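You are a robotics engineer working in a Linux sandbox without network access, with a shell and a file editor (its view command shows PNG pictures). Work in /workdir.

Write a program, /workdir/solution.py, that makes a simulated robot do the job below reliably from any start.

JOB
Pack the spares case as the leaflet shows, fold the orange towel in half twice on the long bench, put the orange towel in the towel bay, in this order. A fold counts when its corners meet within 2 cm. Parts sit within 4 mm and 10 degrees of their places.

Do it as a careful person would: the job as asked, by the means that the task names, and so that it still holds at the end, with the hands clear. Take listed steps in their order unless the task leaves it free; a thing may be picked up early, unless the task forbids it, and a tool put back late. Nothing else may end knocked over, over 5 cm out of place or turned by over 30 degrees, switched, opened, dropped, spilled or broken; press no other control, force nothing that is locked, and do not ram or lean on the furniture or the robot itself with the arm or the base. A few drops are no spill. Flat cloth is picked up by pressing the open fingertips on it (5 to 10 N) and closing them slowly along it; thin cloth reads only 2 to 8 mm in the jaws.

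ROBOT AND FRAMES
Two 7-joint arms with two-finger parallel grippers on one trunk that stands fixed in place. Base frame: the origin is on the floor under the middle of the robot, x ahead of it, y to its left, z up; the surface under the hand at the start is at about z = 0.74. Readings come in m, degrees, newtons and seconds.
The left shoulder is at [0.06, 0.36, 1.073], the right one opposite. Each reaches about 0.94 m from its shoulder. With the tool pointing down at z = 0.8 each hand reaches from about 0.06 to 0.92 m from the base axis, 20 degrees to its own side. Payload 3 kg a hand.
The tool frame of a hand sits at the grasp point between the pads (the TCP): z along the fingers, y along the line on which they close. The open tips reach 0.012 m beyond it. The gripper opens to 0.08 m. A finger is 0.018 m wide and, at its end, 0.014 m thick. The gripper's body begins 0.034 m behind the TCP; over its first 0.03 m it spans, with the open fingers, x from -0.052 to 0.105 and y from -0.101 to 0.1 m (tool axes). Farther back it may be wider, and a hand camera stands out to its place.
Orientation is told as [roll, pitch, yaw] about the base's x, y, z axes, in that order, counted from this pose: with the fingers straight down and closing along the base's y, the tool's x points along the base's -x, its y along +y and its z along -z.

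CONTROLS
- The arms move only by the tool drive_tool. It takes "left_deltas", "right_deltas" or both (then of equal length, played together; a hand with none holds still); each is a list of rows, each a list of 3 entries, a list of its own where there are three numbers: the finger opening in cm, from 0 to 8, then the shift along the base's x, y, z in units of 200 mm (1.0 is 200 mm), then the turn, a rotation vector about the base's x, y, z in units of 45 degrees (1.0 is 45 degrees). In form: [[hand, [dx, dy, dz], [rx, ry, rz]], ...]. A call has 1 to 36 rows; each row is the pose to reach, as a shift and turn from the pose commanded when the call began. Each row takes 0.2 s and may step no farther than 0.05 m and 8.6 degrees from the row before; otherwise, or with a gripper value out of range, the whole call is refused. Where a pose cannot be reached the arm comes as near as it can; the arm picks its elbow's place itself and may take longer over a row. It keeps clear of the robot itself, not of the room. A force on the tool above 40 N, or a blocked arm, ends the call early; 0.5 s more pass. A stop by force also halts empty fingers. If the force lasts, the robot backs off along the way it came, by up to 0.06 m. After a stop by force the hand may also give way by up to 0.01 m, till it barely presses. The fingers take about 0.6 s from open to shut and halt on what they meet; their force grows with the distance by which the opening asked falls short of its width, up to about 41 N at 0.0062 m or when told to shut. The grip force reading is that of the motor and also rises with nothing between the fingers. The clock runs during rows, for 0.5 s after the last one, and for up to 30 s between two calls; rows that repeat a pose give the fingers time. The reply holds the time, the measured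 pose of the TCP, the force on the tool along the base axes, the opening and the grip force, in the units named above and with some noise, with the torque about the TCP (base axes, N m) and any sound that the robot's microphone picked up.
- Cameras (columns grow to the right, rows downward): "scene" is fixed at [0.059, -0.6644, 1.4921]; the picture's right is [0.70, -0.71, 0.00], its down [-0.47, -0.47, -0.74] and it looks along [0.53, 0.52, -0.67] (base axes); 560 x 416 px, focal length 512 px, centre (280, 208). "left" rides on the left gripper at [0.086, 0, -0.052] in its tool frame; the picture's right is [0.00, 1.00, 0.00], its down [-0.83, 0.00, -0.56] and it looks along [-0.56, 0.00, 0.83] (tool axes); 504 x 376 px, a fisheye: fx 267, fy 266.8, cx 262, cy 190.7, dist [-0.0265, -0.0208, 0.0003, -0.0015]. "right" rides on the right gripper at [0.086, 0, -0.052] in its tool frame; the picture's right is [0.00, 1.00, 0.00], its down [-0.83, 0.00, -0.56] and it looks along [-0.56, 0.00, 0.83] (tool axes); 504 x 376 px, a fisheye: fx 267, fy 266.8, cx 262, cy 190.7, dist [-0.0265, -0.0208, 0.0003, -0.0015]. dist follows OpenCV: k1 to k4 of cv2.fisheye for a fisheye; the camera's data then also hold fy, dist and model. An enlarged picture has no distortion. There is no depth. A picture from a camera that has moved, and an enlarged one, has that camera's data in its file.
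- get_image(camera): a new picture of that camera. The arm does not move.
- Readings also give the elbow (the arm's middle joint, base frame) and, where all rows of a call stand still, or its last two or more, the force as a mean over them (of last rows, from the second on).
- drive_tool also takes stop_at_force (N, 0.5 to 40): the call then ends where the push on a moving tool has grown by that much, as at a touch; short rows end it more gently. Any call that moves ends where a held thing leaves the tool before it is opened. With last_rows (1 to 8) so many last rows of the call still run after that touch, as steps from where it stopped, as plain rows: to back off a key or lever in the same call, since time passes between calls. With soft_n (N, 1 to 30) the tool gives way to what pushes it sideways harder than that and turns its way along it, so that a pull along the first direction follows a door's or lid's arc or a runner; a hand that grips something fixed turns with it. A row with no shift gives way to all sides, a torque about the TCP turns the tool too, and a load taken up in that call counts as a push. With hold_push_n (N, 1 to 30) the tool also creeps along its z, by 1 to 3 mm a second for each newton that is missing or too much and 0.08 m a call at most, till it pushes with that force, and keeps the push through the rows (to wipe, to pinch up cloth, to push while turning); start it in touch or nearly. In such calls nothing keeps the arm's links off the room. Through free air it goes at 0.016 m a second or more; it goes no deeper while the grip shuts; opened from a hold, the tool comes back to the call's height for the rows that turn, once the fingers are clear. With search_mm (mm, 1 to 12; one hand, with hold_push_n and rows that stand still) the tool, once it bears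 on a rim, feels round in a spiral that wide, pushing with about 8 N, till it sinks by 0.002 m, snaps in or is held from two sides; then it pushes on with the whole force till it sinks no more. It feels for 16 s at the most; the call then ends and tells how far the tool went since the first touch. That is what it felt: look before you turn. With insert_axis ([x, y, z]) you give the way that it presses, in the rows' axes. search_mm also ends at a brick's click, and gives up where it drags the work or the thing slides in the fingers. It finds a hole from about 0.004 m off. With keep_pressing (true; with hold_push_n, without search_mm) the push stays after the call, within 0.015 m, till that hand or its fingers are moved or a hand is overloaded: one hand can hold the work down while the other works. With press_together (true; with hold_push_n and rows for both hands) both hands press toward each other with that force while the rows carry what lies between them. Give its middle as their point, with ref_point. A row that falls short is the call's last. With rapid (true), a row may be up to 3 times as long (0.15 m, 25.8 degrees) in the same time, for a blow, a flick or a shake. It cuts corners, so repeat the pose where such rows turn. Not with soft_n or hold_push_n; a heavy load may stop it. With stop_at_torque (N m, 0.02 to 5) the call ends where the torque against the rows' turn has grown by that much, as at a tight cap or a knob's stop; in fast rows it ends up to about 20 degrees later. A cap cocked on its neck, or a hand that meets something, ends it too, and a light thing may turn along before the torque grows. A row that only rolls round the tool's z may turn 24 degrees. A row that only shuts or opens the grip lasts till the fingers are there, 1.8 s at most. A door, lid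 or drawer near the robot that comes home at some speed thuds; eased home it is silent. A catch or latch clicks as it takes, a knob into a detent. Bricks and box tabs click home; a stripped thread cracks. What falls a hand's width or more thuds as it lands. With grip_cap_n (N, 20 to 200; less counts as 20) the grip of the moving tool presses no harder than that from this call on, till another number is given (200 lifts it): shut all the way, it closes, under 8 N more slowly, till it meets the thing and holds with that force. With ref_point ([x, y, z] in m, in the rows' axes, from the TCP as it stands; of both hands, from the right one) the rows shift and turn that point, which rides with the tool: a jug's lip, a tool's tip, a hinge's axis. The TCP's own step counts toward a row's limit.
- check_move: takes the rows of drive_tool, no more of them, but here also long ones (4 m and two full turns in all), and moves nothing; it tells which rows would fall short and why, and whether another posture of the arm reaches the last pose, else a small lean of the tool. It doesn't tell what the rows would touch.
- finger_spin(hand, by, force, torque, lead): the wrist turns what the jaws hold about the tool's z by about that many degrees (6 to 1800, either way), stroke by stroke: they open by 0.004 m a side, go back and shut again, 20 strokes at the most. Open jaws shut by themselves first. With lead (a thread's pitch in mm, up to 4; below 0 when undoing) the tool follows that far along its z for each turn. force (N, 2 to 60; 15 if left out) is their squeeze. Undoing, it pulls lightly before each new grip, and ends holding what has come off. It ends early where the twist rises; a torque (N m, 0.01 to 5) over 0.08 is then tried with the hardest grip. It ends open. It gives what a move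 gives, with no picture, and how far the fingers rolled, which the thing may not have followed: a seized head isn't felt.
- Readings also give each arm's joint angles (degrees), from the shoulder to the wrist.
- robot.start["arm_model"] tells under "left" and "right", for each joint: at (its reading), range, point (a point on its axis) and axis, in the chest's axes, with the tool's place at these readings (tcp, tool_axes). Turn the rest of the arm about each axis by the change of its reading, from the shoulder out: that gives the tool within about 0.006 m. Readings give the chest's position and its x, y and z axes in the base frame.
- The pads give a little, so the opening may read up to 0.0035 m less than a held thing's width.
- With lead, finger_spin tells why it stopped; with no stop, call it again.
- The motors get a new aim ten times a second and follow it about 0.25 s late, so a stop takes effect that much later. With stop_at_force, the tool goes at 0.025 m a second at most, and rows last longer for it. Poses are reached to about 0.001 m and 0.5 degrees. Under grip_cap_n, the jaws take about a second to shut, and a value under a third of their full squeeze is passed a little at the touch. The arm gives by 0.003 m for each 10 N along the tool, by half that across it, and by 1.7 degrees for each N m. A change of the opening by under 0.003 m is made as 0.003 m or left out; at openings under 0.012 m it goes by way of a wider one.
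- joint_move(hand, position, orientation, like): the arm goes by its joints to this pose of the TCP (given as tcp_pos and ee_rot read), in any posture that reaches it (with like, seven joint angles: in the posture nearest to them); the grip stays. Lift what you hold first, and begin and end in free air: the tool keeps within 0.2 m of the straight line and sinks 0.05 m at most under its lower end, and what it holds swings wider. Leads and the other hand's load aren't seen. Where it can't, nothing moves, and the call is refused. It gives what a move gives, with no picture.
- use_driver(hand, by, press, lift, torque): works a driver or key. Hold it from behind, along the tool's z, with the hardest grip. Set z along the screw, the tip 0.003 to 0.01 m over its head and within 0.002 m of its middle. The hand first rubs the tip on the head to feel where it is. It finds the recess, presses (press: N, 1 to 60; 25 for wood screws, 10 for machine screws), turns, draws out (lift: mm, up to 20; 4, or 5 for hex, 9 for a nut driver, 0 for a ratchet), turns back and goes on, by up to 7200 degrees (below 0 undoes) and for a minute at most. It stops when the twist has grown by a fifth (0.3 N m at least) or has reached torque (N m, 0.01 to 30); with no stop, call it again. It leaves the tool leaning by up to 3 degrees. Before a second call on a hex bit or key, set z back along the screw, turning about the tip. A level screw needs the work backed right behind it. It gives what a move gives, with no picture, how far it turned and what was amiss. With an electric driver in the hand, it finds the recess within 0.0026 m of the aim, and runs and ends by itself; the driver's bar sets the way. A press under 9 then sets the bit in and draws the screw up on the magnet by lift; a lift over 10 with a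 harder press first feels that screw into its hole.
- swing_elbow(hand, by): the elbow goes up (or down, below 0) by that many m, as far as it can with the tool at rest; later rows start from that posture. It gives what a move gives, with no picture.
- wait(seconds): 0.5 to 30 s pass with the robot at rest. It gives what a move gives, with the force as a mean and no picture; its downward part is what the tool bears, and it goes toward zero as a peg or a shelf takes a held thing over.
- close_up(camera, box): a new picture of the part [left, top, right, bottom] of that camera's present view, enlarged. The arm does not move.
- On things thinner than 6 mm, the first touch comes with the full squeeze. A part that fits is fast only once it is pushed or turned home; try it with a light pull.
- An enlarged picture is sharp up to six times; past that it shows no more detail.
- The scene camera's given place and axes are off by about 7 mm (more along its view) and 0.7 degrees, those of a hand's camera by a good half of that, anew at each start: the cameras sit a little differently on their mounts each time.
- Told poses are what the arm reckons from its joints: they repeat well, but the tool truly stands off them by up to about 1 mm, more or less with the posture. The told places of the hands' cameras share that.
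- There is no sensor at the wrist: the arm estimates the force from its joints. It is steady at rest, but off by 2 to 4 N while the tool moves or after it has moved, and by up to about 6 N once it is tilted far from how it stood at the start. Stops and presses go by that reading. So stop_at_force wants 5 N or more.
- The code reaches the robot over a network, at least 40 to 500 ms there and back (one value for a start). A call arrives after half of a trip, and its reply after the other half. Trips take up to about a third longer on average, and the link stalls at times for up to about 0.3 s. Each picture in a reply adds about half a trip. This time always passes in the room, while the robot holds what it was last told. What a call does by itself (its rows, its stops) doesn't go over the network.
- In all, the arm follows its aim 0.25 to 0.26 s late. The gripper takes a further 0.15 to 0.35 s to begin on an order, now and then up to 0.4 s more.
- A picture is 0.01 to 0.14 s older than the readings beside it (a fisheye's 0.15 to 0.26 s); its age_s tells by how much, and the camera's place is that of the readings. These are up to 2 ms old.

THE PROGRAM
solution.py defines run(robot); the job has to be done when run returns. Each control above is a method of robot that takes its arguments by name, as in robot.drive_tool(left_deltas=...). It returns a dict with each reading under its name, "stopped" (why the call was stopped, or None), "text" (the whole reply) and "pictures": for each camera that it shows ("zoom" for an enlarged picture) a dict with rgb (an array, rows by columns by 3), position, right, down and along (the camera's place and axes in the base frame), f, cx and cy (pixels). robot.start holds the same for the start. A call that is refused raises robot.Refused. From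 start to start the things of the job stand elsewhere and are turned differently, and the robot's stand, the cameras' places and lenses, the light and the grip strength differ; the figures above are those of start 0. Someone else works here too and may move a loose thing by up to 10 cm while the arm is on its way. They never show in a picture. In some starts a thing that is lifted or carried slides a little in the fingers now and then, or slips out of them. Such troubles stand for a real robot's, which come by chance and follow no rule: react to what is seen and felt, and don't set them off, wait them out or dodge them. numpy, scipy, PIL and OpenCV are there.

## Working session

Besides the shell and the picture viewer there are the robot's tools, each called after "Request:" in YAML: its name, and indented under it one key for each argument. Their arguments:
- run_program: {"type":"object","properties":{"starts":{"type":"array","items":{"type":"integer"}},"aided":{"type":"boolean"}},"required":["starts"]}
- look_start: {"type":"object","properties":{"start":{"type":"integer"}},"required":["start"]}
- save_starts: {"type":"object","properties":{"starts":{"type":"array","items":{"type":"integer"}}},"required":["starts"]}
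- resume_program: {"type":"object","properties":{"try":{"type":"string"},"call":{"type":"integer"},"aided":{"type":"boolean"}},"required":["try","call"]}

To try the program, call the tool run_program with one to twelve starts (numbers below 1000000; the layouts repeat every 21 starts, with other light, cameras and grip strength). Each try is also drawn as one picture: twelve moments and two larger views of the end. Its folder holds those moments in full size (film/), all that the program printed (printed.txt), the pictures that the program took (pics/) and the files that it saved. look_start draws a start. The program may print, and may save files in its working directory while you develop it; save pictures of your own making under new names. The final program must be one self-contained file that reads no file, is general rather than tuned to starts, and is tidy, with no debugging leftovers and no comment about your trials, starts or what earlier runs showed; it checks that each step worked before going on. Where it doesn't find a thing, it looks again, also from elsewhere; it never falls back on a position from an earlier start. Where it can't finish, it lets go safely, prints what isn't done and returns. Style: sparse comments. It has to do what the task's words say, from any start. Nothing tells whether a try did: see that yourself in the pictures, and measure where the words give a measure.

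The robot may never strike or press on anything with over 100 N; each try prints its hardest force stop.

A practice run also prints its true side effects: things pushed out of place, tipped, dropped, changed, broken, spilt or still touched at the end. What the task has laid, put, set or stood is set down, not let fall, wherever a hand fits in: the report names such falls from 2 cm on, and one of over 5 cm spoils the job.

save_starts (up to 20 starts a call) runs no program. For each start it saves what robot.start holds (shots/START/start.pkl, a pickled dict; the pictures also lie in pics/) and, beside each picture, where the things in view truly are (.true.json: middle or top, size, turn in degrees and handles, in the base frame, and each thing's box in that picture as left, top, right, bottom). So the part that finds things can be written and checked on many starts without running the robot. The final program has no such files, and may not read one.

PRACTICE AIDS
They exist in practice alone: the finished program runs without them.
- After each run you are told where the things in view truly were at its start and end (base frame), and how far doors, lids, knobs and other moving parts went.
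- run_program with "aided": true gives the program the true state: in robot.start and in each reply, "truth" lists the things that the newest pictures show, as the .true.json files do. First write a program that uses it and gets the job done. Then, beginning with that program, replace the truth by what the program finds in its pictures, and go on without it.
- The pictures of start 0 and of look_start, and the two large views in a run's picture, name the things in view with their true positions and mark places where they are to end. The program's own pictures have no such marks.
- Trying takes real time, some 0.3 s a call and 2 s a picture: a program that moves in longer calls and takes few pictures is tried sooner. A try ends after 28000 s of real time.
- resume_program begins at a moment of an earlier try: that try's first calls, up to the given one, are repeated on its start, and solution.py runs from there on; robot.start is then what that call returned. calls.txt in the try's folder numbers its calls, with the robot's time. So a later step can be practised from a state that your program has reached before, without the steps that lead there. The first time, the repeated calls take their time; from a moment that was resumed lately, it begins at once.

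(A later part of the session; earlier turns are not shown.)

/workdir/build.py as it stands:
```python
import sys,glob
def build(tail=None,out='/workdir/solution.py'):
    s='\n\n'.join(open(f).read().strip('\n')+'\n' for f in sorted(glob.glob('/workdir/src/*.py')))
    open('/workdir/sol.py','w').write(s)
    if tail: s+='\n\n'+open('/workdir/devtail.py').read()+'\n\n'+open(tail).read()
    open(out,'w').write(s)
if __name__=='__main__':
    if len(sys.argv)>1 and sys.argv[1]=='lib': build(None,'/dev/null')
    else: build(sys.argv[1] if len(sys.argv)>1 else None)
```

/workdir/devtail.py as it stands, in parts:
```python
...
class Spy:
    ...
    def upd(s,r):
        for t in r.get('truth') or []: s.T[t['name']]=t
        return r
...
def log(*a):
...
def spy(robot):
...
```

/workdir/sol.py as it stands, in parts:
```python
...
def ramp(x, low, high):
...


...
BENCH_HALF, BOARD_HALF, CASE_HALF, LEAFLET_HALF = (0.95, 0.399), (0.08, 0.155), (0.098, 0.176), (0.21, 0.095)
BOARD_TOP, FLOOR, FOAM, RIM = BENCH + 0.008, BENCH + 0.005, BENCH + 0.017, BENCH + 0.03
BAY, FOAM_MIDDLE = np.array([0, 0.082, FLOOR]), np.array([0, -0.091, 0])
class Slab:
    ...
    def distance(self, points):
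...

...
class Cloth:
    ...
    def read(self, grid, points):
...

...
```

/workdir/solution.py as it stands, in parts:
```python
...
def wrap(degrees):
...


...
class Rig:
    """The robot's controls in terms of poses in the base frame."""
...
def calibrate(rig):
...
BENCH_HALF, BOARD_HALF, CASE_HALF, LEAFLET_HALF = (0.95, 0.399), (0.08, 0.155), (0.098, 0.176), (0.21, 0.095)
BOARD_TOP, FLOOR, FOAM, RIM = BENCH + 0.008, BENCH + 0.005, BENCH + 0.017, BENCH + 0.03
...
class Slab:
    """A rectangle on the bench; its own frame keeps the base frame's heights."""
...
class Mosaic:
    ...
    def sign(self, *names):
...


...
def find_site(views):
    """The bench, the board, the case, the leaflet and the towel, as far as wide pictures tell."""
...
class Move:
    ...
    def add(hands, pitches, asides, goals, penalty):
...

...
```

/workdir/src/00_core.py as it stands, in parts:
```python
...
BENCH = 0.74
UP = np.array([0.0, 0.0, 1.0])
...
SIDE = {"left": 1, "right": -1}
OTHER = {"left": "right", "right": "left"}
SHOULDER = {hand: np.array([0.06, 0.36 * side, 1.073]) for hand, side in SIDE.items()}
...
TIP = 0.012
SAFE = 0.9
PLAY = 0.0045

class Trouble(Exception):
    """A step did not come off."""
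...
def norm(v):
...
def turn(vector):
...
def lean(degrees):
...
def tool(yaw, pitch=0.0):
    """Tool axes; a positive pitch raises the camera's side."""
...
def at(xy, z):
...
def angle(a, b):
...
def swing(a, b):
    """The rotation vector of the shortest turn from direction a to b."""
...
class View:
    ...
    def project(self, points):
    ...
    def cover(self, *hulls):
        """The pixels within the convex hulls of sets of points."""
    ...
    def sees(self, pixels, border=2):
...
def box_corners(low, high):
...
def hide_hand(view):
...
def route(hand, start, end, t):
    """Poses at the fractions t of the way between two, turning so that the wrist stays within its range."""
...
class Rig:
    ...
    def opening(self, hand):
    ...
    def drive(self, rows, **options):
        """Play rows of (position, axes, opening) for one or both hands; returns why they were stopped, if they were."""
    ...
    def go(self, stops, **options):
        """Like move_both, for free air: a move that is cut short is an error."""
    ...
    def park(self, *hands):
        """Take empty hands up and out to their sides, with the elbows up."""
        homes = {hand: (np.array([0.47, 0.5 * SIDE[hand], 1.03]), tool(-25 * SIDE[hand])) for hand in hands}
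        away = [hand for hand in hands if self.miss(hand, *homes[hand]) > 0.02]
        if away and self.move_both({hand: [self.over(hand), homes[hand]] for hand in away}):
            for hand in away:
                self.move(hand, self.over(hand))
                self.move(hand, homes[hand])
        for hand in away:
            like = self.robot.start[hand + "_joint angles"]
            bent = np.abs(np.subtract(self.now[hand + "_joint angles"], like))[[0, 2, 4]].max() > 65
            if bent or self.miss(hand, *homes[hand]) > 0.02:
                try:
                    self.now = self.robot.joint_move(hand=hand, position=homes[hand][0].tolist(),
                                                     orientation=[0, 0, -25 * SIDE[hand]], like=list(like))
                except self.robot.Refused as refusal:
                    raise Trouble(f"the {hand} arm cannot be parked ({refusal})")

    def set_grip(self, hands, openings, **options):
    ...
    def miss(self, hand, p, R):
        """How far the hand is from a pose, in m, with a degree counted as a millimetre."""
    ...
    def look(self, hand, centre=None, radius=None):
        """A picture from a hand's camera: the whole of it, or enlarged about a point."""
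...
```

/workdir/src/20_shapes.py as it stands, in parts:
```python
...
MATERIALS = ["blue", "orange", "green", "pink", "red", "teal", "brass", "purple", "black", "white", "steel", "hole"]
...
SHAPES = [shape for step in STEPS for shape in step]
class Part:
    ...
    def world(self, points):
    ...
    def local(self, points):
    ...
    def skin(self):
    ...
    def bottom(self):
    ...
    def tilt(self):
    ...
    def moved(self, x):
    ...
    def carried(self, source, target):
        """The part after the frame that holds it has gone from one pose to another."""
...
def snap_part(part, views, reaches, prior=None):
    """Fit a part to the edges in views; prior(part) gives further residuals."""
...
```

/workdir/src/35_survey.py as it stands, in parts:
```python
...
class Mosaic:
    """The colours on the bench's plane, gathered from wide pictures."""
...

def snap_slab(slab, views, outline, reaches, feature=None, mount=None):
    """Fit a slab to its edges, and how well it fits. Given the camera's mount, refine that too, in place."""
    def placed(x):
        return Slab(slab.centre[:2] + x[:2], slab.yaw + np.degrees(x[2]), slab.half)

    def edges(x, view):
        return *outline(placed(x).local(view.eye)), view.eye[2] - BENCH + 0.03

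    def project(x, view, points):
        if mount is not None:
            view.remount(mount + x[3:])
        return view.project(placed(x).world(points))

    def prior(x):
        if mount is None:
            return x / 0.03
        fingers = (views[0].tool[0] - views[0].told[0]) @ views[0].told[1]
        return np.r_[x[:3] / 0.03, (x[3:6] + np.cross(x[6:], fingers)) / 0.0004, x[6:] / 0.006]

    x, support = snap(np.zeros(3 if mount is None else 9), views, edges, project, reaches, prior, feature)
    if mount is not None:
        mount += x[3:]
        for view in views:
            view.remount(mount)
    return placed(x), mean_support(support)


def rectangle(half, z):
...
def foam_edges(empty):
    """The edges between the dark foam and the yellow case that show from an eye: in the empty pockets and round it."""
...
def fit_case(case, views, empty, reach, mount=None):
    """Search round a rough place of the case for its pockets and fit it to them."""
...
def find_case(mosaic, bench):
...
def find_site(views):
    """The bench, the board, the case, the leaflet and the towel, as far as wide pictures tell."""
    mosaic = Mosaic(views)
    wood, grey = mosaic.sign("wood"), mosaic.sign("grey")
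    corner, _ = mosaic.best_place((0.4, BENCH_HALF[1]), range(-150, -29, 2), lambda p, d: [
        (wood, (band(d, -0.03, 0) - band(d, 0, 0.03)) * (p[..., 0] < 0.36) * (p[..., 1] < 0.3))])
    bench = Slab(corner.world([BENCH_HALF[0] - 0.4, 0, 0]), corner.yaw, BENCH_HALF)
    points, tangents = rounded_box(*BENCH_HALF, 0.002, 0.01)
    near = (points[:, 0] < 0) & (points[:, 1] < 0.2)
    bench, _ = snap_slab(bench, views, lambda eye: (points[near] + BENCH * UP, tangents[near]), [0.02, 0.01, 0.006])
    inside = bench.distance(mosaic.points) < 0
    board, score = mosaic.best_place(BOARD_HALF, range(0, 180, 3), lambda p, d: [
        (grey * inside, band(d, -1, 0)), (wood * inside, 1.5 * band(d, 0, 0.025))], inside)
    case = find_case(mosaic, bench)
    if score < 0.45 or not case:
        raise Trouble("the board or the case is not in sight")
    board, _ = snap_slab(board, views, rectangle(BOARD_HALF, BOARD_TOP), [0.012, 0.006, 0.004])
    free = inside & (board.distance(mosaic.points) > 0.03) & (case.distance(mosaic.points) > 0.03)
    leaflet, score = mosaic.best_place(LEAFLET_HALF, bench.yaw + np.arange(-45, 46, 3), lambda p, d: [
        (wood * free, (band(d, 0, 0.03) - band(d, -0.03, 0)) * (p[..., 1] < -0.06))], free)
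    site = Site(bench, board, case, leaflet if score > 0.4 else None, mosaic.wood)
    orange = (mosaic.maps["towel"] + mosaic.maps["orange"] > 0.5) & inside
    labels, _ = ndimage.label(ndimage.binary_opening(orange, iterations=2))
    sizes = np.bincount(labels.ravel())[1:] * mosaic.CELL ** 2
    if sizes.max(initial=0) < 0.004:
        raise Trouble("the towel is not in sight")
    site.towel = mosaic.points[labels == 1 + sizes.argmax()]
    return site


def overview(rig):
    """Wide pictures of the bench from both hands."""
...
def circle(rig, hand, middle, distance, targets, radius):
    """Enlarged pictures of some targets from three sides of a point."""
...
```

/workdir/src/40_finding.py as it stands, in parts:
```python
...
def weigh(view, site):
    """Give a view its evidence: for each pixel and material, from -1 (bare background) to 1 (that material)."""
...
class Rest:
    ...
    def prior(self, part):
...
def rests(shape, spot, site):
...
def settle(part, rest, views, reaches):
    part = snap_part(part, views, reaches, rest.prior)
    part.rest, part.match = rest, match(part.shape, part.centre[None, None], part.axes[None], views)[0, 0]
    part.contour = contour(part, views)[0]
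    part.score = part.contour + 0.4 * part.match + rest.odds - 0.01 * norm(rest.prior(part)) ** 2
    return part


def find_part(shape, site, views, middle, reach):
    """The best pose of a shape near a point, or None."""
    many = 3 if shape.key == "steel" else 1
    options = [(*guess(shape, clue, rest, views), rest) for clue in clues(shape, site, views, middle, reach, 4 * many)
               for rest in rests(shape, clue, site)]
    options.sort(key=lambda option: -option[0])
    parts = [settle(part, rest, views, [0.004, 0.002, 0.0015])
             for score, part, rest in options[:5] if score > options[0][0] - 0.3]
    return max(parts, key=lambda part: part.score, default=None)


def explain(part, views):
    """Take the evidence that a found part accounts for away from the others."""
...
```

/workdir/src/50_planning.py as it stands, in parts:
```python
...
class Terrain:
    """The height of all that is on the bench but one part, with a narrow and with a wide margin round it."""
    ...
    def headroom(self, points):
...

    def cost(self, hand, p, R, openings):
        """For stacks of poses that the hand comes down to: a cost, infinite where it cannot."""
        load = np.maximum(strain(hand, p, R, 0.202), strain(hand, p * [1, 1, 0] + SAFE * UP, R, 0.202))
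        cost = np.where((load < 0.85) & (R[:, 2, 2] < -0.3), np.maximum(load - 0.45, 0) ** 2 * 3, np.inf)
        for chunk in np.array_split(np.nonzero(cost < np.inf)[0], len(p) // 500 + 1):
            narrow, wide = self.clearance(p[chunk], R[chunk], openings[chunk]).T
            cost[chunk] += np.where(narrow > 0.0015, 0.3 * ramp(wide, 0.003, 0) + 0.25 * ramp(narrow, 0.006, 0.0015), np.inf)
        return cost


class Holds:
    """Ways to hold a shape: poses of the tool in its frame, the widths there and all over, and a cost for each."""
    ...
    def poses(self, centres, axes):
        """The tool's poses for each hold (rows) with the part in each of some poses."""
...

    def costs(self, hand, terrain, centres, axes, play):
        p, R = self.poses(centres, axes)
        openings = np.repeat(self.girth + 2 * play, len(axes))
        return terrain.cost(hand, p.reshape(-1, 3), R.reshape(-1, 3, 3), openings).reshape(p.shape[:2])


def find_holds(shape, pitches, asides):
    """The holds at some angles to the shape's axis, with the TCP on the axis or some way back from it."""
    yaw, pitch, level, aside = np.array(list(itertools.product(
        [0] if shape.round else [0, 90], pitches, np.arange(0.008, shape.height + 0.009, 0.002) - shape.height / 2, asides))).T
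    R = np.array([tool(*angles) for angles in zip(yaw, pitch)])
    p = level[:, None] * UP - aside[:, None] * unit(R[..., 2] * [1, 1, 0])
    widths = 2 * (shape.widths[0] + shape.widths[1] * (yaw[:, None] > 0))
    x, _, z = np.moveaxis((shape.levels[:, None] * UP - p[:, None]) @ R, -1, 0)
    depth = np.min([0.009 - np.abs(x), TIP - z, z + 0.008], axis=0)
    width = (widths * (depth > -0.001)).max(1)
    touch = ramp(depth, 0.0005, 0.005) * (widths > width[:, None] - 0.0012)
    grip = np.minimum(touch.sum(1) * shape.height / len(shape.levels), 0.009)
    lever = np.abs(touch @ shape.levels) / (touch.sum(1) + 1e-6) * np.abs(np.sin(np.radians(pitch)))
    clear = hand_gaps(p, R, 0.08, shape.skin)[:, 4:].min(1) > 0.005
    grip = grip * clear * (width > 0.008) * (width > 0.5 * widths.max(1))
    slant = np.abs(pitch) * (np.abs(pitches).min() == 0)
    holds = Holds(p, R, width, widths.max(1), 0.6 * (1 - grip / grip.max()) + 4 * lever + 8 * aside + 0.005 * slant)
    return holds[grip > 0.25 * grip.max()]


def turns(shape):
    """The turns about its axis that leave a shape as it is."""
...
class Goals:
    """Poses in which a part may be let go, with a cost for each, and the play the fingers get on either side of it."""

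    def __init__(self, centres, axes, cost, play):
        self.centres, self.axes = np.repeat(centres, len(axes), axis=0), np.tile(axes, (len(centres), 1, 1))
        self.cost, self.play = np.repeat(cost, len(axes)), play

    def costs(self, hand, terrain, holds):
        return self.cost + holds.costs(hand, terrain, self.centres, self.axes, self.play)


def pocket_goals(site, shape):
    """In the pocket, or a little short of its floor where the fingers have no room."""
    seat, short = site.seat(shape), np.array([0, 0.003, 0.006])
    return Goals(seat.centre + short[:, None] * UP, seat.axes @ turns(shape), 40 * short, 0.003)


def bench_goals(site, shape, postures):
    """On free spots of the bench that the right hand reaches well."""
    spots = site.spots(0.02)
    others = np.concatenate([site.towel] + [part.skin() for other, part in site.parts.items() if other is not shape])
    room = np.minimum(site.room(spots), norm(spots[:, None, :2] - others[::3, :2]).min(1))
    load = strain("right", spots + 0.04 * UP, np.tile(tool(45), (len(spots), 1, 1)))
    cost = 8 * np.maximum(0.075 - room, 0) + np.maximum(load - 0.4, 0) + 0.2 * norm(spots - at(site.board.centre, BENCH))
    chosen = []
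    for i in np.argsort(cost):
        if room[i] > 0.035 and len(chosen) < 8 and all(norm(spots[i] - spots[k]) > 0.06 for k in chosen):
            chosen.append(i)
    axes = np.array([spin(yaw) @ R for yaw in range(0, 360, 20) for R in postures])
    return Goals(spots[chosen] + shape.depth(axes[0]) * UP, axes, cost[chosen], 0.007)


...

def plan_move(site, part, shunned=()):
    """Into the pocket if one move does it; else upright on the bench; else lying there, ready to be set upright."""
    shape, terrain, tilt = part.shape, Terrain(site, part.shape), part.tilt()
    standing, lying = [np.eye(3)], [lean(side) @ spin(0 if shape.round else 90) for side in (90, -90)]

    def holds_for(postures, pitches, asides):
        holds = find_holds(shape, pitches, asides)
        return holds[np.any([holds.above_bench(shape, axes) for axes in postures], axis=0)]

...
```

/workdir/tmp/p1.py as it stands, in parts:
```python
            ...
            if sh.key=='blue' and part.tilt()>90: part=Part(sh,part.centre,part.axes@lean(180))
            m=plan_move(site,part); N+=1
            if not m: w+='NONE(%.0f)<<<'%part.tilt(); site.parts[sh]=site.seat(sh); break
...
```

View /workdir/start0/pics/000_scene.png

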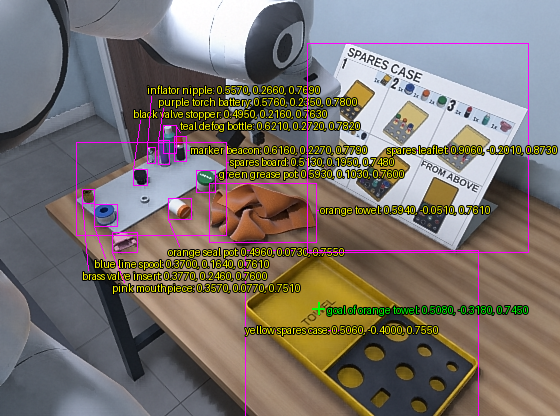

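```bash
cd /workdir && python3 build.py lib && python3 tmp/p1.py 0 && python3 - <<'E'
import json
T=json.load(open('shots/0/pics/000_scene.true.json')) if __import__('os').path.exists('shots/0/pics/000_scene.true.json') else None
import glob
print(glob.glob('shots/0/**',recursive=True))
if T:
    for t in (T if isinstance(T,list) else T.get('things',T)): print(t)
E
```

```text
line spool right [ 0.  0. 34.] [0.369 0.164 0.783] -150 [ 0.565 -0.444  0.785] -136 -135
seal pot right [10.  0. 36.] [0.492 0.056 0.765] 94 [0.455 0.028 0.776] 120 121
seal pot right [ 0.  0. 38.] [0.46  0.02  0.778] 60 [ 0.505 -0.443  0.783] 59 60
grease pot right [ 0.  0. 34.] [0.591 0.097 0.778] 94 [ 0.443 -0.441  0.785] -46 -45
mouthpiece left [-0. -8. 40.] [0.351 0.059 0.761] -106 [0.405 0.026 0.78 ] -130 -129
mouthpiece right [ 0.  0. 44.] [0.4   0.02  0.784] 50 [ 0.446 -0.497  0.789] 89 90
marker beacon right [ 0.  0. 44.] [0.615 0.226 0.794] 30 [ 0.566 -0.5    0.789] 29 30
defog bottle right [ 0.  0. 70.] [0.62  0.271 0.818] -135 [ 0.51  -0.499  0.815] -121 -120
valve insert right [ 0.  0. 24.] [0.376 0.247 0.771] 75 [ 0.527 -0.547  0.775] 74 75
valve stopper right [ 0.  0. 30.] [0.493 0.216 0.777] 75 [ 0.477 -0.546  0.775] 89 90
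inflator nipple right [ 0.  0. 44.] [0.556 0.266 0.792] 90 [ 0.57  -0.548  0.789] 74 75
torch battery right [ 0.  0. 44.] [0.575 0.235 0.793] 45 [ 0.434 -0.545  0.789] 44 45
0 spoo:R+24/0.67d6 seal:R+70/1.39>R+0/0.00 pot:R+24/0.56d6 mout:L-40/0.65>R+0/0.33 beac:R-12/0.61 bott:R+35/0.26 inse:R+0/0.24d6 stop:R+0/0.01 nipp:R-12/0.33 batt:R-12/0.08 5.3s
12
['shots/0/', 'shots/0/start.pkl', 'shots/0/pics', 'shots/0/pics/000_scene.png', 'shots/0/pics/000_left.json', 'shots/0/pics/000_left.png', 'shots/0/pics/000_scene.json', 'shots/0/pics/000_scene.true.json', 'shots/0/pics/000_right.true.json', 'shots/0/pics/000_right.png', 'shots/0/pics/000_left.true.json', 'shots/0/pics/000_right.json']
{'name': 'yellow spares case', 'centre': [0.506, -0.4, 0.755], 'size': [0.196, 0.352, 0.03], 'yaw': -1.0, 'tilt': 0, 'foot_top_z': [0.74, 0.77], 'box': [245, 250, 478, 416]}
{'name': 'green grease pot', 'centre': [0.593, 0.103, 0.76], 'size': [0.039, 0.039, 0.032], 'yaw': -63.0, 'tilt': 16, 'foot_top_z': [0.738, 0.783], 'box': [196, 170, 215, 192]}
{'name': 'orange seal pot', 'centre': [0.496, 0.073, 0.755], 'size': [0.031, 0.031, 0.04], 'yaw': -178.0, 'tilt': 90, 'foot_top_z': [0.735, 0.776], 'box': [168, 198, 191, 219]}
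{'name': 'blue line spool', 'centre': [0.37, 0.164, 0.761], 'size': [0.041, 0.041, 0.026], 'yaw': -5.0, 'tilt': 0, 'foot_top_z': [0.748, 0.774], 'box': [94, 204, 117, 226]}
{'name': 'teal defog bottle', 'centre': [0.621, 0.272, 0.782], 'size': [0.027, 0.027, 0.069], 'yaw': 169.0, 'tilt': 0, 'foot_top_z': [0.748, 0.817], 'box': [163, 125, 176, 153]}
{'name': 'marker beacon', 'centre': [0.616, 0.227, 0.779], 'size': [0.022, 0.022, 0.062], 'yaw': -56.0, 'tilt': 0, 'foot_top_z': [0.748, 0.81], 'box': [174, 136, 186, 161]}
{'name': 'black valve stopper', 'centre': [0.495, 0.216, 0.763], 'size': [0.029, 0.029, 0.03], 'yaw': 56.0, 'tilt': 0, 'foot_top_z': [0.748, 0.778], 'box': [133, 169, 147, 185]}
{'name': 'brass valve insert', 'centre': [0.377, 0.246, 0.76], 'size': [0.022, 0.022, 0.024], 'yaw': 164.0, 'tilt': 0, 'foot_top_z': [0.748, 0.772], 'box': [82, 189, 94, 203]}
{'name': 'pink mouthpiece', 'centre': [0.357, 0.077, 0.751], 'size': [0.049, 0.023, 0.039], 'yaw': -14.0, 'tilt': 84, 'foot_top_z': [0.737, 0.764], 'box': [112, 232, 137, 252]}
{'name': 'purple torch battery', 'centre': [0.576, 0.235, 0.78], 'size': [0.018, 0.018, 0.065], 'yaw': -88.0, 'tilt': 0, 'foot_top_z': [0.748, 0.813], 'box': [158, 140, 169, 164]}
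{'name': 'inflator nipple', 'centre': [0.557, 0.266, 0.769], 'size': [0.016, 0.016, 0.043], 'yaw': 177.0, 'tilt': 0, 'foot_top_z': [0.748, 0.791], 'box': [147, 147, 155, 163]}
{'name': 'orange towel', 'centre': [0.594, -0.051, 0.761], 'corners': [[0.516, -0.09, 0.758], [0.673, -0.165, 0.743], [0.685, -0.13, 0.776], [0.569, 0.047, 0.752]], 'top_z': 0.815, 'own_corners': [[0.564, -0.093, 0.743], [0.515, -0.004, 0.743], [0.549, 0.007, 0.78], [0.673, -0.165, 0.743]], 'lies_open': 0.29, 'box': [209, 183, 316, 242]}
{'name': 'long bench', 'top': [0.699, -0.64, 0.74], 'size': [1.88, 0.778], 'yaw': -90.0}
{'name': 'towel bay', 'top': [0.508, -0.318, 0.745], 'size': [0.186, 0.178], 'yaw': -1.0}
{'name': 'spares board', 'centre': [0.513, 0.195, 0.748], 'size': [0.16, 0.31, 0.016], 'yaw': -88.0, 'tilt': 0, 'foot_top_z': [0.74, 0.756], 'box': [76, 142, 226, 235]}
{'name': 'spares leaflet', 'centre': [0.906, -0.201, 0.873], 'size': [0.42, 0.193, 0.265], 'yaw': -89.0, 'tilt': 0, 'foot_top_z': [0.74, 1.005], 'box': [307, 43, 528, 252]}
```

```bash
cd /workdir && python3 - <<'E'
import re
def sub(f,a,b,n=1):
    s=open(f).read(); assert s.count(a)>=1,(f,a); open(f,'w').write(s.replace(a,b) if n==0 else s.replace(a,b,n))
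sub('src/00_core.py','''homes = {hand: (np.array([0.47, 0.5 * SIDE[hand], 1.03]), tool(-25 * SIDE[hand])) for hand in hands}''',
 '''homes = {hand: (np.array([0.4, 0.63 * SIDE[hand], 1.05]), tool(0)) for hand in hands}''')
sub('src/00_core.py','''orientation=[0, 0, -25 * SIDE[hand]], like''','''orientation=[0, 0, 0], like''')
sub('src/50_planning.py','''    holds = Holds(p, R, width, widths.max(1), 0.6 * (1 - grip / grip.max()) + 4 * lever + 8 * aside + 0.005 * slant)
''','''    cost = 0.6 * (1 - grip / grip.max()) + 4 * lever + 8 * aside + 0.008 * slant + 0.6 * (yaw > 0)
    holds = Holds(p, R, width, widths.max(1), cost + 0.3 * (width < 0.75 * widths.max(1)))
''')
sub('src/50_planning.py','''np.array([0, 0.003, 0.006])
    return Goals(seat.centre + short[:, None] * UP, seat.axes @ turns(shape), 40 * short, 0.003)''','''np.array([0, 0.003, 0.006, 0.008])
    return Goals(seat.centre + short[:, None] * UP, seat.axes @ turns(shape), 30 * short, 0.003)''')
E
cat > src/55_packing.py <<'E'
# ---------------------------------------------------------------- packing the case

class Packer:
    """Takes the parts to their pockets, by way of the bench where one move will not do."""

    def __init__(self, rig, site):
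        self.rig, self.site = rig, site
        self.packed, self.shunned, self.phantoms = set(), [], []
        self.last_seen = {}

    # Keeping track of the parts and the case

    def note(self, shape, part):
        site = self.site
        self.packed.discard(shape)
        if not part:
            self.last_seen[shape] = site.parts.pop(shape).centre if shape in site.parts else self.last_seen.get(shape)
            return
        seat = site.seat(shape)
        askew = 0 if shape.round else 90 - abs(90 - angle(part.axes[:, 0], seat.axes[:, 0]))
        if norm(part.centre - seat.centre) < 0.0035 and max(part.tilt(), askew) < 7:
            self.packed.add(shape)
        site.parts[shape] = part

    def update(self, views, middle, reach):
        """Check the known parts against some pictures, and seek the others in them."""
        for view in views:
            weigh(view, self.site)
        for part in self.phantoms:
            explain(part, views)
        for shape in sorted(SHAPES, key=lambda shape: (shape not in self.packed, MATERIALS.index(shape.key))):
            part = self.site.parts.get(shape)
            if part and shape not in self.packed and sum(view.sees(view.project(part.skin())).all() for view in views) > 1:
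                part = confirm(part, self.site, views)
                self.note(shape, part)
            if not part:
                part = find_part(shape, self.site, views, middle, reach)
                self.note(shape, part)
            if part:
                explain(part, views)

    def survey(self):
        rig, site = self.rig, self.site
        middle = at(site.board.centre, BENCH + 0.02) + 0.04 * site.bench.axes[:, 0]
        views = circle(rig, "left", middle, 0.4, [middle + k * 0.11 * site.board.axes[:, 1] for k in (-1, 1)], 0.2)
        site.board, _ = snap_slab(site.board, views, rectangle(BOARD_HALF, BOARD_TOP), [0.008, 0.004, 0.002, 0.0015],
                                  mount=rig.mount["left"])
        self.update(views, site.board.centre, 0.36)
        self.survey_case()

    def survey_case(self):
        rig, site = self.rig, self.site
        for attempt in range(3):
            if attempt:
                self.move_case(find_case(Mosaic(overview(rig)), site.bench) or site.case)
            middle = at(site.case.world(FOAM_MIDDLE), FOAM)
            views = circle(rig, "right", middle, 0.3, [middle], 0.13)
            for view in views:
                hide_parts(view, site.parts.values())
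            mount = rig.mount["right"].copy()
            case, support = fit_case(site.case, views, [shape for shape in SHAPES if shape not in self.packed], 0.03,
                                     None if self.packed else mount)
            if support > 0.4:
                rig.mount["right"] = mount
                return self.move_case(case)
        raise Trouble("the case is not in sight")

    def move_case(self, case):
        old, self.site.case = self.site.case, case
        for shape, part in self.site.parts.items():
            if old.distance(part.centre) < 0:
                self.site.parts[shape] = part.carried((old.centre, old.axes), (case.centre, case.axes))

    def search(self, shape):
        """Look where a part was last seen, then farther and farther from there."""
        site = self.site
        last = self.last_seen.get(shape)
        last = at(site.board.centre if last is None else last, BENCH + 0.02)
        places = [at(site.bench.world([x, y, 0]), BENCH + 0.02) for x in np.arange(-0.82, 0.2, 0.25) for y in (-0.29, -0.05)]
        for place in [last] + sorted(places, key=lambda place: norm(place - last)):
            hand = "left" if place[1] > 0 else "right"
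            if norm((place - SHOULDER[hand])[:2]) < 0.9:
                self.update(circle(self.rig, hand, place, 0.33, [place], 0.17), place, 0.24)
            if shape in site.parts:
                return
        raise Trouble(f"the {shape.name} is not in sight")

    def glance(self, hand, part):
        """Look closely at a part and note where it is now."""
        shape = part.shape
        view = self.rig.look(hand, part.centre, shape.height / 2 + 0.025)
        weigh(view, self.site)
        hide_parts(view, [other for other in self.site.parts.values() if other.shape is not shape], part.centre)
        found = confirm(part, self.site, [view]) or find_part(shape, self.site, [view], part.centre, 0.05)
        self.note(shape, found)
        return found

    # Moving

    def travel(self, hand, terrain, pose, lift, load=np.zeros((0, 3)), grip=None):
        """Cross over all that is on the bench, no higher than need be, and stop at least some way above a pose."""
        rig, start, routes = self.rig, self.rig.pose(hand), []
        points = np.r_[terrain.SKIN + 0.06 * terrain.WAYS, load]
        (middle,), (turned,) = route(hand, start, pose, [0.5])
        for pull in (0, 0.1, 0.2):
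            stops = [start, (middle - pull * self.site.bench.axes[:, 1], turned), pose]
            p, R = (np.concatenate(stack) for stack in zip(*[route(hand, *leg, np.linspace(0, 1, 20))
                                                            for leg in zip(stops, stops[1:])]))
            height = 0.025 - terrain.headroom(points @ R.transpose(0, 2, 1) + p[:, None] * [1, 1, 0])[:, 1].min()
            routes.append((height + 0.4 * pull, height, stops))
        _, height, (start, middle, end) = min(routes, key=lambda option: option[0])
        hover = max(pose[0][2] + lift, TALLEST - (points @ pose[1][2]).min())
        if start[0][2] < height - 0.002:
            rig.go({hand: [(at(start[0], height), start[1])]})
        stops = [(at(middle[0], max(height, (start[0][2] + hover) / 2)), middle[1]), (at(end[0], max(height, hover)), end[1])]
        stops += [(at(end[0], hover), end[1])] * int(height > hover + 0.02)
        rig.go({hand: stops}, grip=grip, rest=2)

    def lower(self, hand, pose, force=8):
        """Go straight down to a pose, gently at the end; returns how far above it the hand was held up."""
        rig, (p, R) = self.rig, pose
        rig.move(hand, (at(p, rig.pose(hand)[0][2]), R))
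        for _ in range(2):
            top = rig.pose(hand)[0][2] - p[2]
            heights = np.r_[np.arange(top - 0.005, 0.012, -0.005), np.arange(min(top, 0.012) - 0.0025, 0, -0.0025), 0]
            if not rig.drive({hand: [(p + height * UP, R, rig.asked[hand]) for height in heights]}, stop_at_force=force):
                return 0.0
        return rig.pose(hand)[0][2] - p[2]

    def rise(self, hand, by):
        p, R = self.rig.pose(hand)
        self.rig.move(hand, (p + 0.012 * UP, R), (p + by * UP, R), rest=2)

    def holding(self, hand):
        return self.rig.asked[hand] == 0 and self.rig.opening(hand) > 0.003

    def pick(self, part, terrain, move):
        """Returns the part as gripped, or None if it is not where it was thought to be."""
        rig, hand, shape = self.rig, move.hand, part.shape
        rig.park(OTHER[hand])
        self.travel(hand, terrain, move.pose, 0.06, grip=move.hold.girth[0] + 2 * PLAY)
        found = self.glance(hand, part)
        if not found or shape in self.packed or norm(found.centre - part.centre) > 0.006 or angle(found.axis, part.axis) > 12:
            return None
        change = turn(swing(part.axis, found.axis)) if shape.round else found.axes @ part.axes.T
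        move.pose = found.centre + change @ (move.pose[0] - part.centre), change @ move.pose[1]
        if self.lower(hand, move.pose) > 0.003:
            raise Trouble(f"something is in the way of the {shape.name}")
        rig.set_grip([hand], [0, 0])
        if not -0.006 < rig.opening(hand) - move.hold.width[0] < move.hold.girth[0] - move.hold.width[0] + 0.004:
            raise Trouble(f"the {shape.name} is not gripped")
        p, R = rig.pose(hand)
        return found.moved(np.r_[R[:, 1] * ((p - found.centre) @ R[:, 1]), 0, 0, 0]).carried((p, R), ORIGIN)

    def measure(self, hand, held, into_case):
        """Look at the part in the hand and at the case below it; returns the part in the tool's frame."""
        rig, site = self.rig, self.site
        if not self.holding(hand):
            raise Trouble(f"the {held.shape.name} slipped out")
        pose = rig.pose(hand)
        part = held.carried(ORIGIN, pose)
        view = rig.look(hand, part.centre, held.shape.height / 2 + 0.018)
        part = fit_held(part, view)
        if into_case:
            view = rig.look(hand, at(site.seat(part.shape).centre, FOAM), 0.07)
            hide_parts(view, [part, *site.parts.values()])
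            case, support = snap_slab(site.case, [view], foam_edges([shape for shape in SHAPES if shape not in self.packed]),
                                      [0.003, 0.002, 0.0015], yellowness, firm=True)
            if support < 0.3:
                raise Trouble("the case has moved")
            self.move_case(case)
        return part.carried(pose, ORIGIN)

    def aim(self, move, terrain, held):
        """The pose in which to let go of a part, given how it sits in the hand."""
        goals = pocket_goals(self.site, held.shape) if move.goals.in_case else move.goals
        hold = Holds(held.local(np.zeros((1, 3))), held.axes.T[None], move.hold.width, move.hold.girth, 0)
        p, R = (stack[0] for stack in hold.poses(goals.centres, goals.axes))
        cost = goals.costs(move.hand, terrain, hold, lenient=True)[0]
        cost += 0.01 * angle(R[..., 0], move.goal[1][:, 0]) + 3 * norm((p - move.goal[0])[:, :2])
        if cost.min() == np.inf:
            raise Trouble(f"the {held.shape.name} has slid in the fingers")
        return p[cost.argmin()], R[cost.argmin()]

    def place(self, held, terrain, move):
        """Carry a gripped part to its goal; returns it as let go."""
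        rig, hand, into_case = self.rig, move.hand, move.goals.in_case
        self.rise(hand, 0.03)
        self.travel(hand, terrain, move.goal, 0.03, held.skin())
        for height in (0.03, 0.016, 0.016)[:3 if into_case else 1]:
            held = self.measure(hand, held, into_case)
            move.goal = self.aim(move, terrain, held)
            if height < 0.02 or not into_case:
                if self.lower(hand, move.goal, 6) < 0.003:
                    break
            if into_case:
                self.lower(hand, (move.goal[0] + (FOAM + height - 0.01 - held.carried(ORIGIN, move.goal).bottom()) * UP, move.goal[1]))
        else:
            raise Trouble(f"the {held.shape.name} does not go down")
        if not self.holding(hand):
            raise Trouble(f"the {held.shape.name} slipped out")
        part = held.carried(ORIGIN, rig.pose(hand))
        rig.set_grip([hand], [move.hold.girth[0] + 2 * move.goals.play] * 2)
        self.rise(hand, 0.06)
        return self.site.seat(part.shape) if into_case else part

    def give_up(self, shape, terrain, move):
        """Put a part that is still in the hand back where it came from, and forget where it is."""
        rig, hand = self.rig, move.hand
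        if self.holding(hand) and rig.miss(hand, *move.pose) > 0.005:
            self.rise(hand, 0.05)
            self.travel(hand, terrain, move.pose, 0.03, box_corners([-0.02] * 3, [0.02, 0.02, 0.06]))
            self.lower(hand, move.pose, 6)
        self.note(shape, None)
        if rig.asked[hand] == 0:
            self.last_seen[shape] = rig.pose(hand)[0]
            rig.set_grip([hand], [move.hold.girth[0] + 2 * PLAY] * 2)
        self.rise(hand, 0.08)
        self.shunned.append(move.pose)

    def transfer(self, shape):
        part, terrain = self.site.parts[shape], Terrain(self.site, shape)
        move = plan_move(self.site, terrain, part, self.shunned)
        if not move:
            self.note(shape, None)
            return
        try:
            held = self.pick(part, terrain, move)
            if held:
                del self.site.parts[shape]
                part = self.site.parts[shape] = self.place(held, terrain, move)
                if move.goals.in_case:
                    self.glance(move.hand, part)
        except Trouble as trouble:
            self.give_up(shape, terrain, move)
            if "case" in str(trouble):
                self.survey_case()

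    def pack(self, shape):
        for _ in range(8):
            if shape not in self.site.parts:
                self.search(shape)
            if shape not in self.packed:
                self.transfer(shape)
            if shape in self.packed:
                return True
        return False
E
python3 - <<'E'
def sub(f,a,b):
    s=open(f).read(); assert s.count(a)==1,(f,a,s.count(a)); open(f,'w').write(s.replace(a,b))
import os; os.chdir('/workdir')
sub('src/00_core.py','SAFE = 0.9\n','SAFE, TALLEST = 0.9, 0.825\nORIGIN = np.zeros(3), np.eye(3)\n')
sub('src/35_survey.py','def snap_slab(slab, views, outline, reaches, feature=None, mount=None):','def snap_slab(slab, views, outline, reaches, feature=None, mount=None, firm=False):')
sub('src/35_survey.py','            return x / 0.03\n','            return x / ([0.002, 0.002, 0.003] if firm else 0.03)\n')
sub('src/50_planning.py','''    def cost(self, hand, p, R, openings):''','''    def cost(self, hand, p, R, openings, lenient=False):''')
sub('src/50_planning.py','''(load < 0.85)''','''(load < 0.85 + 0.1 * lenient)''')
sub('src/50_planning.py','''np.where(narrow > 0.0015, 0.3 * ramp(wide, 0.003, 0) + 0.25 * ramp(narrow, 0.006, 0.0015), np.inf)''','''np.where(narrow > 0.0015 - 0.003 * lenient, 0.3 * ramp(wide, 0.003, 0)
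                                    + 0.25 * ramp(narrow, 0.006, 0.0015) + ramp(narrow, 0.0015, -0.0015), np.inf)''')
sub('src/50_planning.py','''    def costs(self, hand, terrain, centres, axes, play):''','''    def costs(self, hand, terrain, centres, axes, play, lenient=False):''')
sub('src/50_planning.py','''R.reshape(-1, 3, 3), openings)''','''R.reshape(-1, 3, 3), openings, lenient)''')
sub('src/50_planning.py','''    """Poses in which a part may be let go, with a cost for each, and the play the fingers get on either side of it."""

    def __init__(self, centres, axes, cost, play):''','''    """Poses in which a part may be let go, with a cost for each."""

    def __init__(self, centres, axes, cost, in_case):''')
sub('src/50_planning.py','''        self.cost, self.play = np.repeat(cost, len(axes)), play

    def costs(self, hand, terrain, holds):
        return self.cost + holds.costs(hand, terrain, self.centres, self.axes, self.play)''','''        self.cost, self.in_case, self.play = np.repeat(cost, len(axes)), in_case, 0.003 if in_case else 0.007

    def costs(self, hand, terrain, holds, lenient=False):
        return self.cost + holds.costs(hand, terrain, self.centres, self.axes, self.play, lenient)''')
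sub('src/50_planning.py','30 * short, 0.003)','30 * short, True)')
sub('src/50_planning.py','cost[chosen], 0.007)','cost[chosen], False)')
sub('src/50_planning.py','def plan_move(site, part, shunned=()):','def plan_move(site, terrain, part, shunned):')
sub('src/50_planning.py','shape, terrain, tilt = part.shape, Terrain(site, part.shape), part.tilt()','shape, tilt = part.shape, part.tilt()')
sub('tmp/p1.py','plan_move(site,part)','plan_move(site,Terrain(site,sh),part,[])')
sub('src/40_finding.py','''    return max(parts, key=lambda part: part.score, default=None)
''','''    return max(filter(believable, parts), key=lambda part: part.score, default=None)


def confirm(part, site, views):
    """The part fitted anew about where it should be, or None if it is not there."""
    def unlike(rest):
        return abs(angle(rest.postures[0][:, 2], UP) - part.tilt()) / 8 + norm(rest.prior(part))

    found = settle(part, min(rests(part.shape, part.centre, site), key=unlike), views, [0.004, 0.002, 0.0015, 0.001])
    return found if believable(found) else None


def fit_held(part, view):
    """Fit a part between the jaws, where it may have slid or swung."""
    p, R = view.tool

    def gripped(found):
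        return np.r_[(found.centre - p) @ R[:, 1] / 0.0005, found.axis @ R[:, 1] / 0.03, (found.centre - part.centre) / 0.004]

    hide_hand(view)
    return snap_part(part, [view], [0.003, 0.002, 0.001, 0.0007], gripped)


def hide_parts(view, parts, before=None):
    """Mark the pixels that parts cover, or only those of the parts nearer than some point."""
    for part in parts:
        if before is None or norm((part.centre - view.eye)[:2]) < norm((before - view.eye)[:2]):
            rings = part.shape.rings * 1.06
            view.hidden |= view.cover(*[part.world(rings[i:i + 2].reshape(-1, 3)) for i in range(len(rings) - 1)])
''')
sub('src/40_finding.py','''def find_part(''','''def believable(part):
    return part.score - part.rest.odds > (0.3 if part.shape.key == "steel" else 0.5)


def find_part(''')
sub('src/40_finding.py','''    part = snap_part(part, views, reaches, rest.prior)
''','''    part = snap_part(part, views, reaches, rest.prior)
    if part.shape.key == "blue" and part.tilt() > 100:
        part.axes, part.axis = part.axes @ lean(180), -part.axis
''')
E
python3 build.py lib && python3 tmp/p1.py
```

```text
0 spoo:R+0/0.50d8 seal:R+70/1.39>R+0/0.00 pot:R+12/0.52d8 mout:L-40/1.25>R+0/0.42 beac:R-12/0.64 bott:R-24/0.52 inse:R+0/0.18d6 stop:R+0/0.01 nipp:R-12/0.66 batt:R-12/0.11 5.8s
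1 spoo:R+0/0.51d8 seal:L-90/0.19>L-40/0.18>R+0/0.00 pot:R+0/0.41d8 mout:R-12/0.50 beac:R+0/0.00 bott:L+90/0.21>L+70/0.18>R+0/0.00 inse:L+55/0.44>R+0/0.18d6 stop:L+105/0.29>R+55/0.18>R+0/0.01 nipp:R+0/0.30 batt:R-24/0.23 11.3s
3 spoo:R+0/0.51d8 seal:R+24/0.27 pot:R+35/0.91d8 mout:L-35/1.41>R+0/0.41 beac:R-24/0.22 bott:R+0/0.00 inse:R+55/0.38>R+0/0.18d6 stop:R-12/0.21 nipp:L+0/0.03>R+0/0.31 batt:R-12/0.10 4.0s
4 spoo:R-12/0.59d8 seal:R+35/0.56 pot:R-24/0.53d6 mout:L+0/0.44>R+0/0.48 beac:R+0/0.00 bott:R+35/1.14 inse:R+0/0.18d6 stop:L-125/0.85>L-40/0.30>R+0/0.01 nipp:R+35/1.00d6 batt:R-24/0.22 3.8s
5 spoo:R+0/0.50d8 seal:R+0/0.00 pot:R-12/0.50d8 mout:R-12/0.58 beac:R-12/0.17 bott:R-24/0.20 inse:R+55/0.43>R+0/0.18d6 stop:R+0/0.00 nipp:R+0/0.30 batt:L+70/0.34>R+0/0.00 4.9s
6 spoo:R+24/0.80d8 seal:R+0/0.00 pot:R+0/0.41d8 mout:L+70/1.28>R+0/0.43 beac:R-24/0.20 bott:R-24/0.21 inse:L-30/0.32>R+0/0.18d6 stop:R+0/0.02 nipp:R+0/0.30 batt:R+0/0.00 4.2s
7 spoo:R+0/0.50d8 seal:R-12/0.12 pot:L+0/0.06>R+0/0.41d8 mout:R+0/0.42 beac:R+35/0.36 bott:R-12/0.10 inse:R+0/0.22d6 stop:R-12/0.22 nipp:R+24/0.73 batt:R+35/0.44 3.8s
8 spoo:R+24/1.04d8 seal:R+0/0.00 pot:R+0/0.45d8 mout:R-12/0.76 beac:R-12/0.10 bott:R+0/0.00 inse:R+0/0.18d6 stop:R+0/0.01 nipp:R+0/0.30 batt:R+0/0.00 3.5s
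9 spoo:R+0/0.51d8 seal:R+0/0.00 pot:R+12/0.52d8 mout:L-90/1.19>L-40/1.18>R+0/0.40 beac:R+35/0.39 bott:L+0/0.03>R+0/0.00 inse:R+24/0.54d6 stop:R-12/0.23 nipp:R-40/0.95>R+0/0.30 batt:L+0/0.03>R+0/0.00 5.5s
10 spoo:R+0/0.51d8 seal:R+70/0.66>R+0/0.00 pot:R+0/0.41d8 mout:L-35/1.46>R+0/0.40 beac:R+0/0.00 bott:L+70/0.14>R+0/0.00 inse:R+0/0.22d6 stop:R+0/0.00 nipp:R+0/0.30 batt:L+90/0.53>L+70/0.44>R+0/0.00 8.2s
11 spoo:R+0/0.50d8 seal:R+0/0.09 pot:R-12/0.51d8 mout:R+0/0.45 beac:R+70/0.23>R+0/0.00 bott:R+0/0.00 inse:L+90/0.15>R+55/0.57>R+0/0.18d6 stop:R+0/0.00 nipp:R+0/0.30 batt:R-24/0.27 5.4s
12 spoo:R+0/0.56d8 seal:R+0/0.01 pot:R+0/0.44d8 mout:R+0/0.41 beac:R+70/0.53>R+0/0.00 bott:R+0/0.00 inse:R+0/0.18d6 stop:R+0/0.00 nipp:L-90/0.53>L-40/0.91>R+0/0.30 batt:R-40/0.41>R+0/0.00 7.1s
13 spoo:R+0/0.50d8 seal:R+0/0.06 pot:R+0/0.48d8 mout:R+0/0.44 beac:R-24/0.23 bott:R-24/0.62 inse:L+0/0.04>R+0/0.19d6 stop:R-35/0.14>R+0/0.00 nipp:R+90/0.58>R+55/0.80>R+0/0.30 batt:R-24/0.30 5.8s
14 spoo:R+0/0.50d8 seal:R+0/0.00 pot:R+0/0.42d8 mout:R+0/0.46 beac:R+0/0.00 bott:R+0/0.00 inse:R+0/0.18d6 stop:R+90/0.23>R+55/0.18>R+0/0.01 nipp:R+0/0.30 batt:R+0/0.00 5.5s
15 spoo:R+0/0.51d8 seal:R+55/0.14>R+12/0.11 pot:R-24/0.58d6 mout:R+0/0.80 beac:R+35/0.36 bott:R+0/0.00 inse:R+0/0.18d6 stop:R+0/0.00 nipp:R+0/0.30 batt:R+0/0.00 4.6s
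16 spoo:R+0/0.50d8 seal:R+0/0.00 pot:R+0/0.45d8 mout:R+0/0.40 beac:L+70/0.23>R+0/0.00 bott:R+0/0.00 inse:R-35/0.44>R+0/0.18d6 stop:L-35/0.19>R+0/0.00 nipp:R+0/0.30 batt:R+0/0.00 5.1s
17 spoo:R+0/0.50d8 seal:R+0/0.00 pot:R+0/0.41d8 mout:R+12/0.76 beac:R+0/0.00 bott:R-12/0.10 inse:L+90/0.15>R+55/0.57>R+0/0.29d6 stop:R+0/0.13 nipp:R+0/0.33 batt:L+70/0.35>R+0/0.01 6.3s
18 spoo:R+24/0.55d8 seal:R+0/0.01 pot:R+0/0.42d8 mout:R-12/0.55 beac:R-12/0.10 bott:R-24/0.23 inse:L-35/0.58>R+0/0.30d6 stop:R+0/0.01 nipp:R-12/0.50 batt:R+0/0.00 4.1s
19 spoo:R+0/0.50d8 seal:R+0/0.00 pot:R-12/0.46d8 mout:R+0/0.43 beac:R-12/0.20 bott:R+0/0.00 inse:L+55/0.47>R+0/0.21d6 stop:R+0/0.05 nipp:L-90/0.60>R-40/0.92>R+0/0.30 batt:R+0/0.09 5.2s
20 spoo:R+0/0.50d8 seal:L-35/0.17>R+0/0.00 pot:R+0/0.41d8 mout:R+24/0.62 beac:R+0/0.02 bott:R+0/0.01 inse:R-12/0.38d8 stop:L-125/1.07>L-40/0.31>R-12/0.19 nipp:R-12/0.44 batt:R+12/0.10 5.8s
257
```

```bash
cd /workdir
cat > packlog.py <<'E'
def _tr(shape):
    t=[t for n,t in SPY[0].T.items() if n.endswith(shape.name)]
    return t[0] if t else None
def _d(part):
    if not part: return None
    t=_tr(part.shape); s='%s c%s tilt %.1f'%(part.shape.name,np.round(part.centre,4),part.tilt())
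    if hasattr(part,'score'): s+=' sc %.2f con %.2f m %.2f odds %.2f'%(part.score,part.contour,part.match,part.rest.odds)
    s+=' sup %.2f'%part.support
    if t: s+=' | err %s ttilt %s'%(np.round((part.centre-t['centre'])*1000,1),t['tilt'])
    return s
def _wrap(owner,name,after,before=None):
    f=getattr(owner,name) if owner else globals()[name]
    def g(*a,**k):
        if before: before(*a,**k)
        try: r=f(*a,**k)
        except Trouble as e:
            log('TROUBLE in',name,':',e); raise
        if after: after(r,*a,**k)
        return r
    setattr(owner,name,g) if owner else globals().__setitem__(name,g)
PARTS=open('parts.pkl','wb')
def _keep(kind,part,views):
    if part: pickle.dump((kind,part.shape.name,part.centre,part.axes,[v.n for v in views]),PARTS); PARTS.flush()
_wrap(None,'settle',lambda r,p,rest,views,reaches: (log('  confirm',_d(r)),_keep('confirm',r,views)) if len(reaches)==4 else None)
_wrap(None,'find_part',lambda r,sh,site,views,*a: (log('  find',sh.name,_d(r)),_keep('find',r,views)))
_wrap(None,'fit_held',lambda r,p,v: (log('  held',_d(r),'shift(tool)',np.round((r.centre-p.centre)@v.tool[1]*1000,1),'swing %.1f'%angle(r.axis,p.axis),'con %.2f'%getattr(r,'contour',-1)),_keep('held',r,[v])))
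def _slab(r,slab,*a,**k):
    t=SPY[0].T.get('yellow spares case')
    if slab.half[0]==CASE_HALF[0]: log('  case sup %.2f'%r[1],'shift',np.round((r[0].world(FOAM_MIDDLE)-slab.world(FOAM_MIDDLE))[:2]*1000,1),'%.2f'%(r[0].yaw-slab.yaw),t and np.round((r[0].centre-t['centre'])[:2]*1000,1))
_wrap(None,'snap_slab',_slab)
def _mv(m,site,terrain,part,*a):
    if not m: return log('PLAN none',_d(part))
    log('PLAN t=%.0f'%SPY[0].time,part.shape.name,m.hand,'cost %.2f'%m.cost,'hold',np.round(m.hold.p[0]*1000+[0,0,part.shape.height*500]),'pitch %.0f'%(angle(m.hold.R[0][:,2],-UP)*np.sign(m.hold.R[0][2,0])),'w %.1f'%(m.hold.width[0]*1000),'case' if m.goals.in_case else 'bench',np.round(m.pose[0],3),np.round(m.goal[0],3))
_wrap(None,'plan_move',_mv)
_wrap(Packer,'lower',lambda r,s,h,*a: log('  lower left %.1f'%(r*1000),s.rig.now[h+'_wrist_force'],s.rig.now['stopped'] or ''))
_wrap(Packer,'pick',lambda r,s,p,t,m: log('  picked' if r else '  not picked','%.1f'%(s.rig.opening(m.hand)*1000)))
_wrap(Packer,'place',lambda r,s,*a: log('  placed',_d(r)))
_wrap(Packer,'search',None,lambda s,sh: log('SEARCH',sh.name))
_wrap(Packer,'pack',lambda r,s,sh: log('PACKED' if r else 'FAILED',sh.name,'t=%.0f'%SPY[0].time))
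def verdict():
    T=SPY[0].T; t=T.get('yellow spares case')
    if not t: return
    c=Slab(t['centre'],t['yaw'],CASE_HALF)
    for sh in SHAPES:
        p=_tr(sh)
        if p: log('END',sh.name,np.round((c.local(np.array(p['centre']))-at(sh.pocket,FLOOR+sh.height/2))*1000,1),p['tilt'],'' if sh.round else round(wrap(p['yaw']-t['yaw'])))
E
python3 - <<'E'
s=open('/workdir/devtail.py').read()
s=s.replace("        for t in r.get('truth') or []","        s.time=r.get('time_s',getattr(s,'time',0))\n        for t in r.get('truth') or []")
open('/workdir/devtail.py','w').write(s)
s=open('/workdir/build.py').read()
s=s.replace("+open(tail).read()","+open('/workdir/packlog.py').read()+'\\n\\n'+open(tail).read()")
open('/workdir/build.py','w').write(s)
E
cat > exp_p1.py <<'E'
def run(robot):
    robot=spy(robot); rig=Rig(robot); calibrate(rig)
    site=find_site(overview(rig)); packer=Packer(rig,site); packer.survey()
    try:
        for sh in SHAPES: packer.pack(sh)
        rig.park(*SIDE)
    finally:
        verdict(); log('real',time.time()-T0)
E
python3 build.py exp_p1.py && python3 -c "import ast;ast.parse(open('solution.py').read())"
```

```text
(no output)
```

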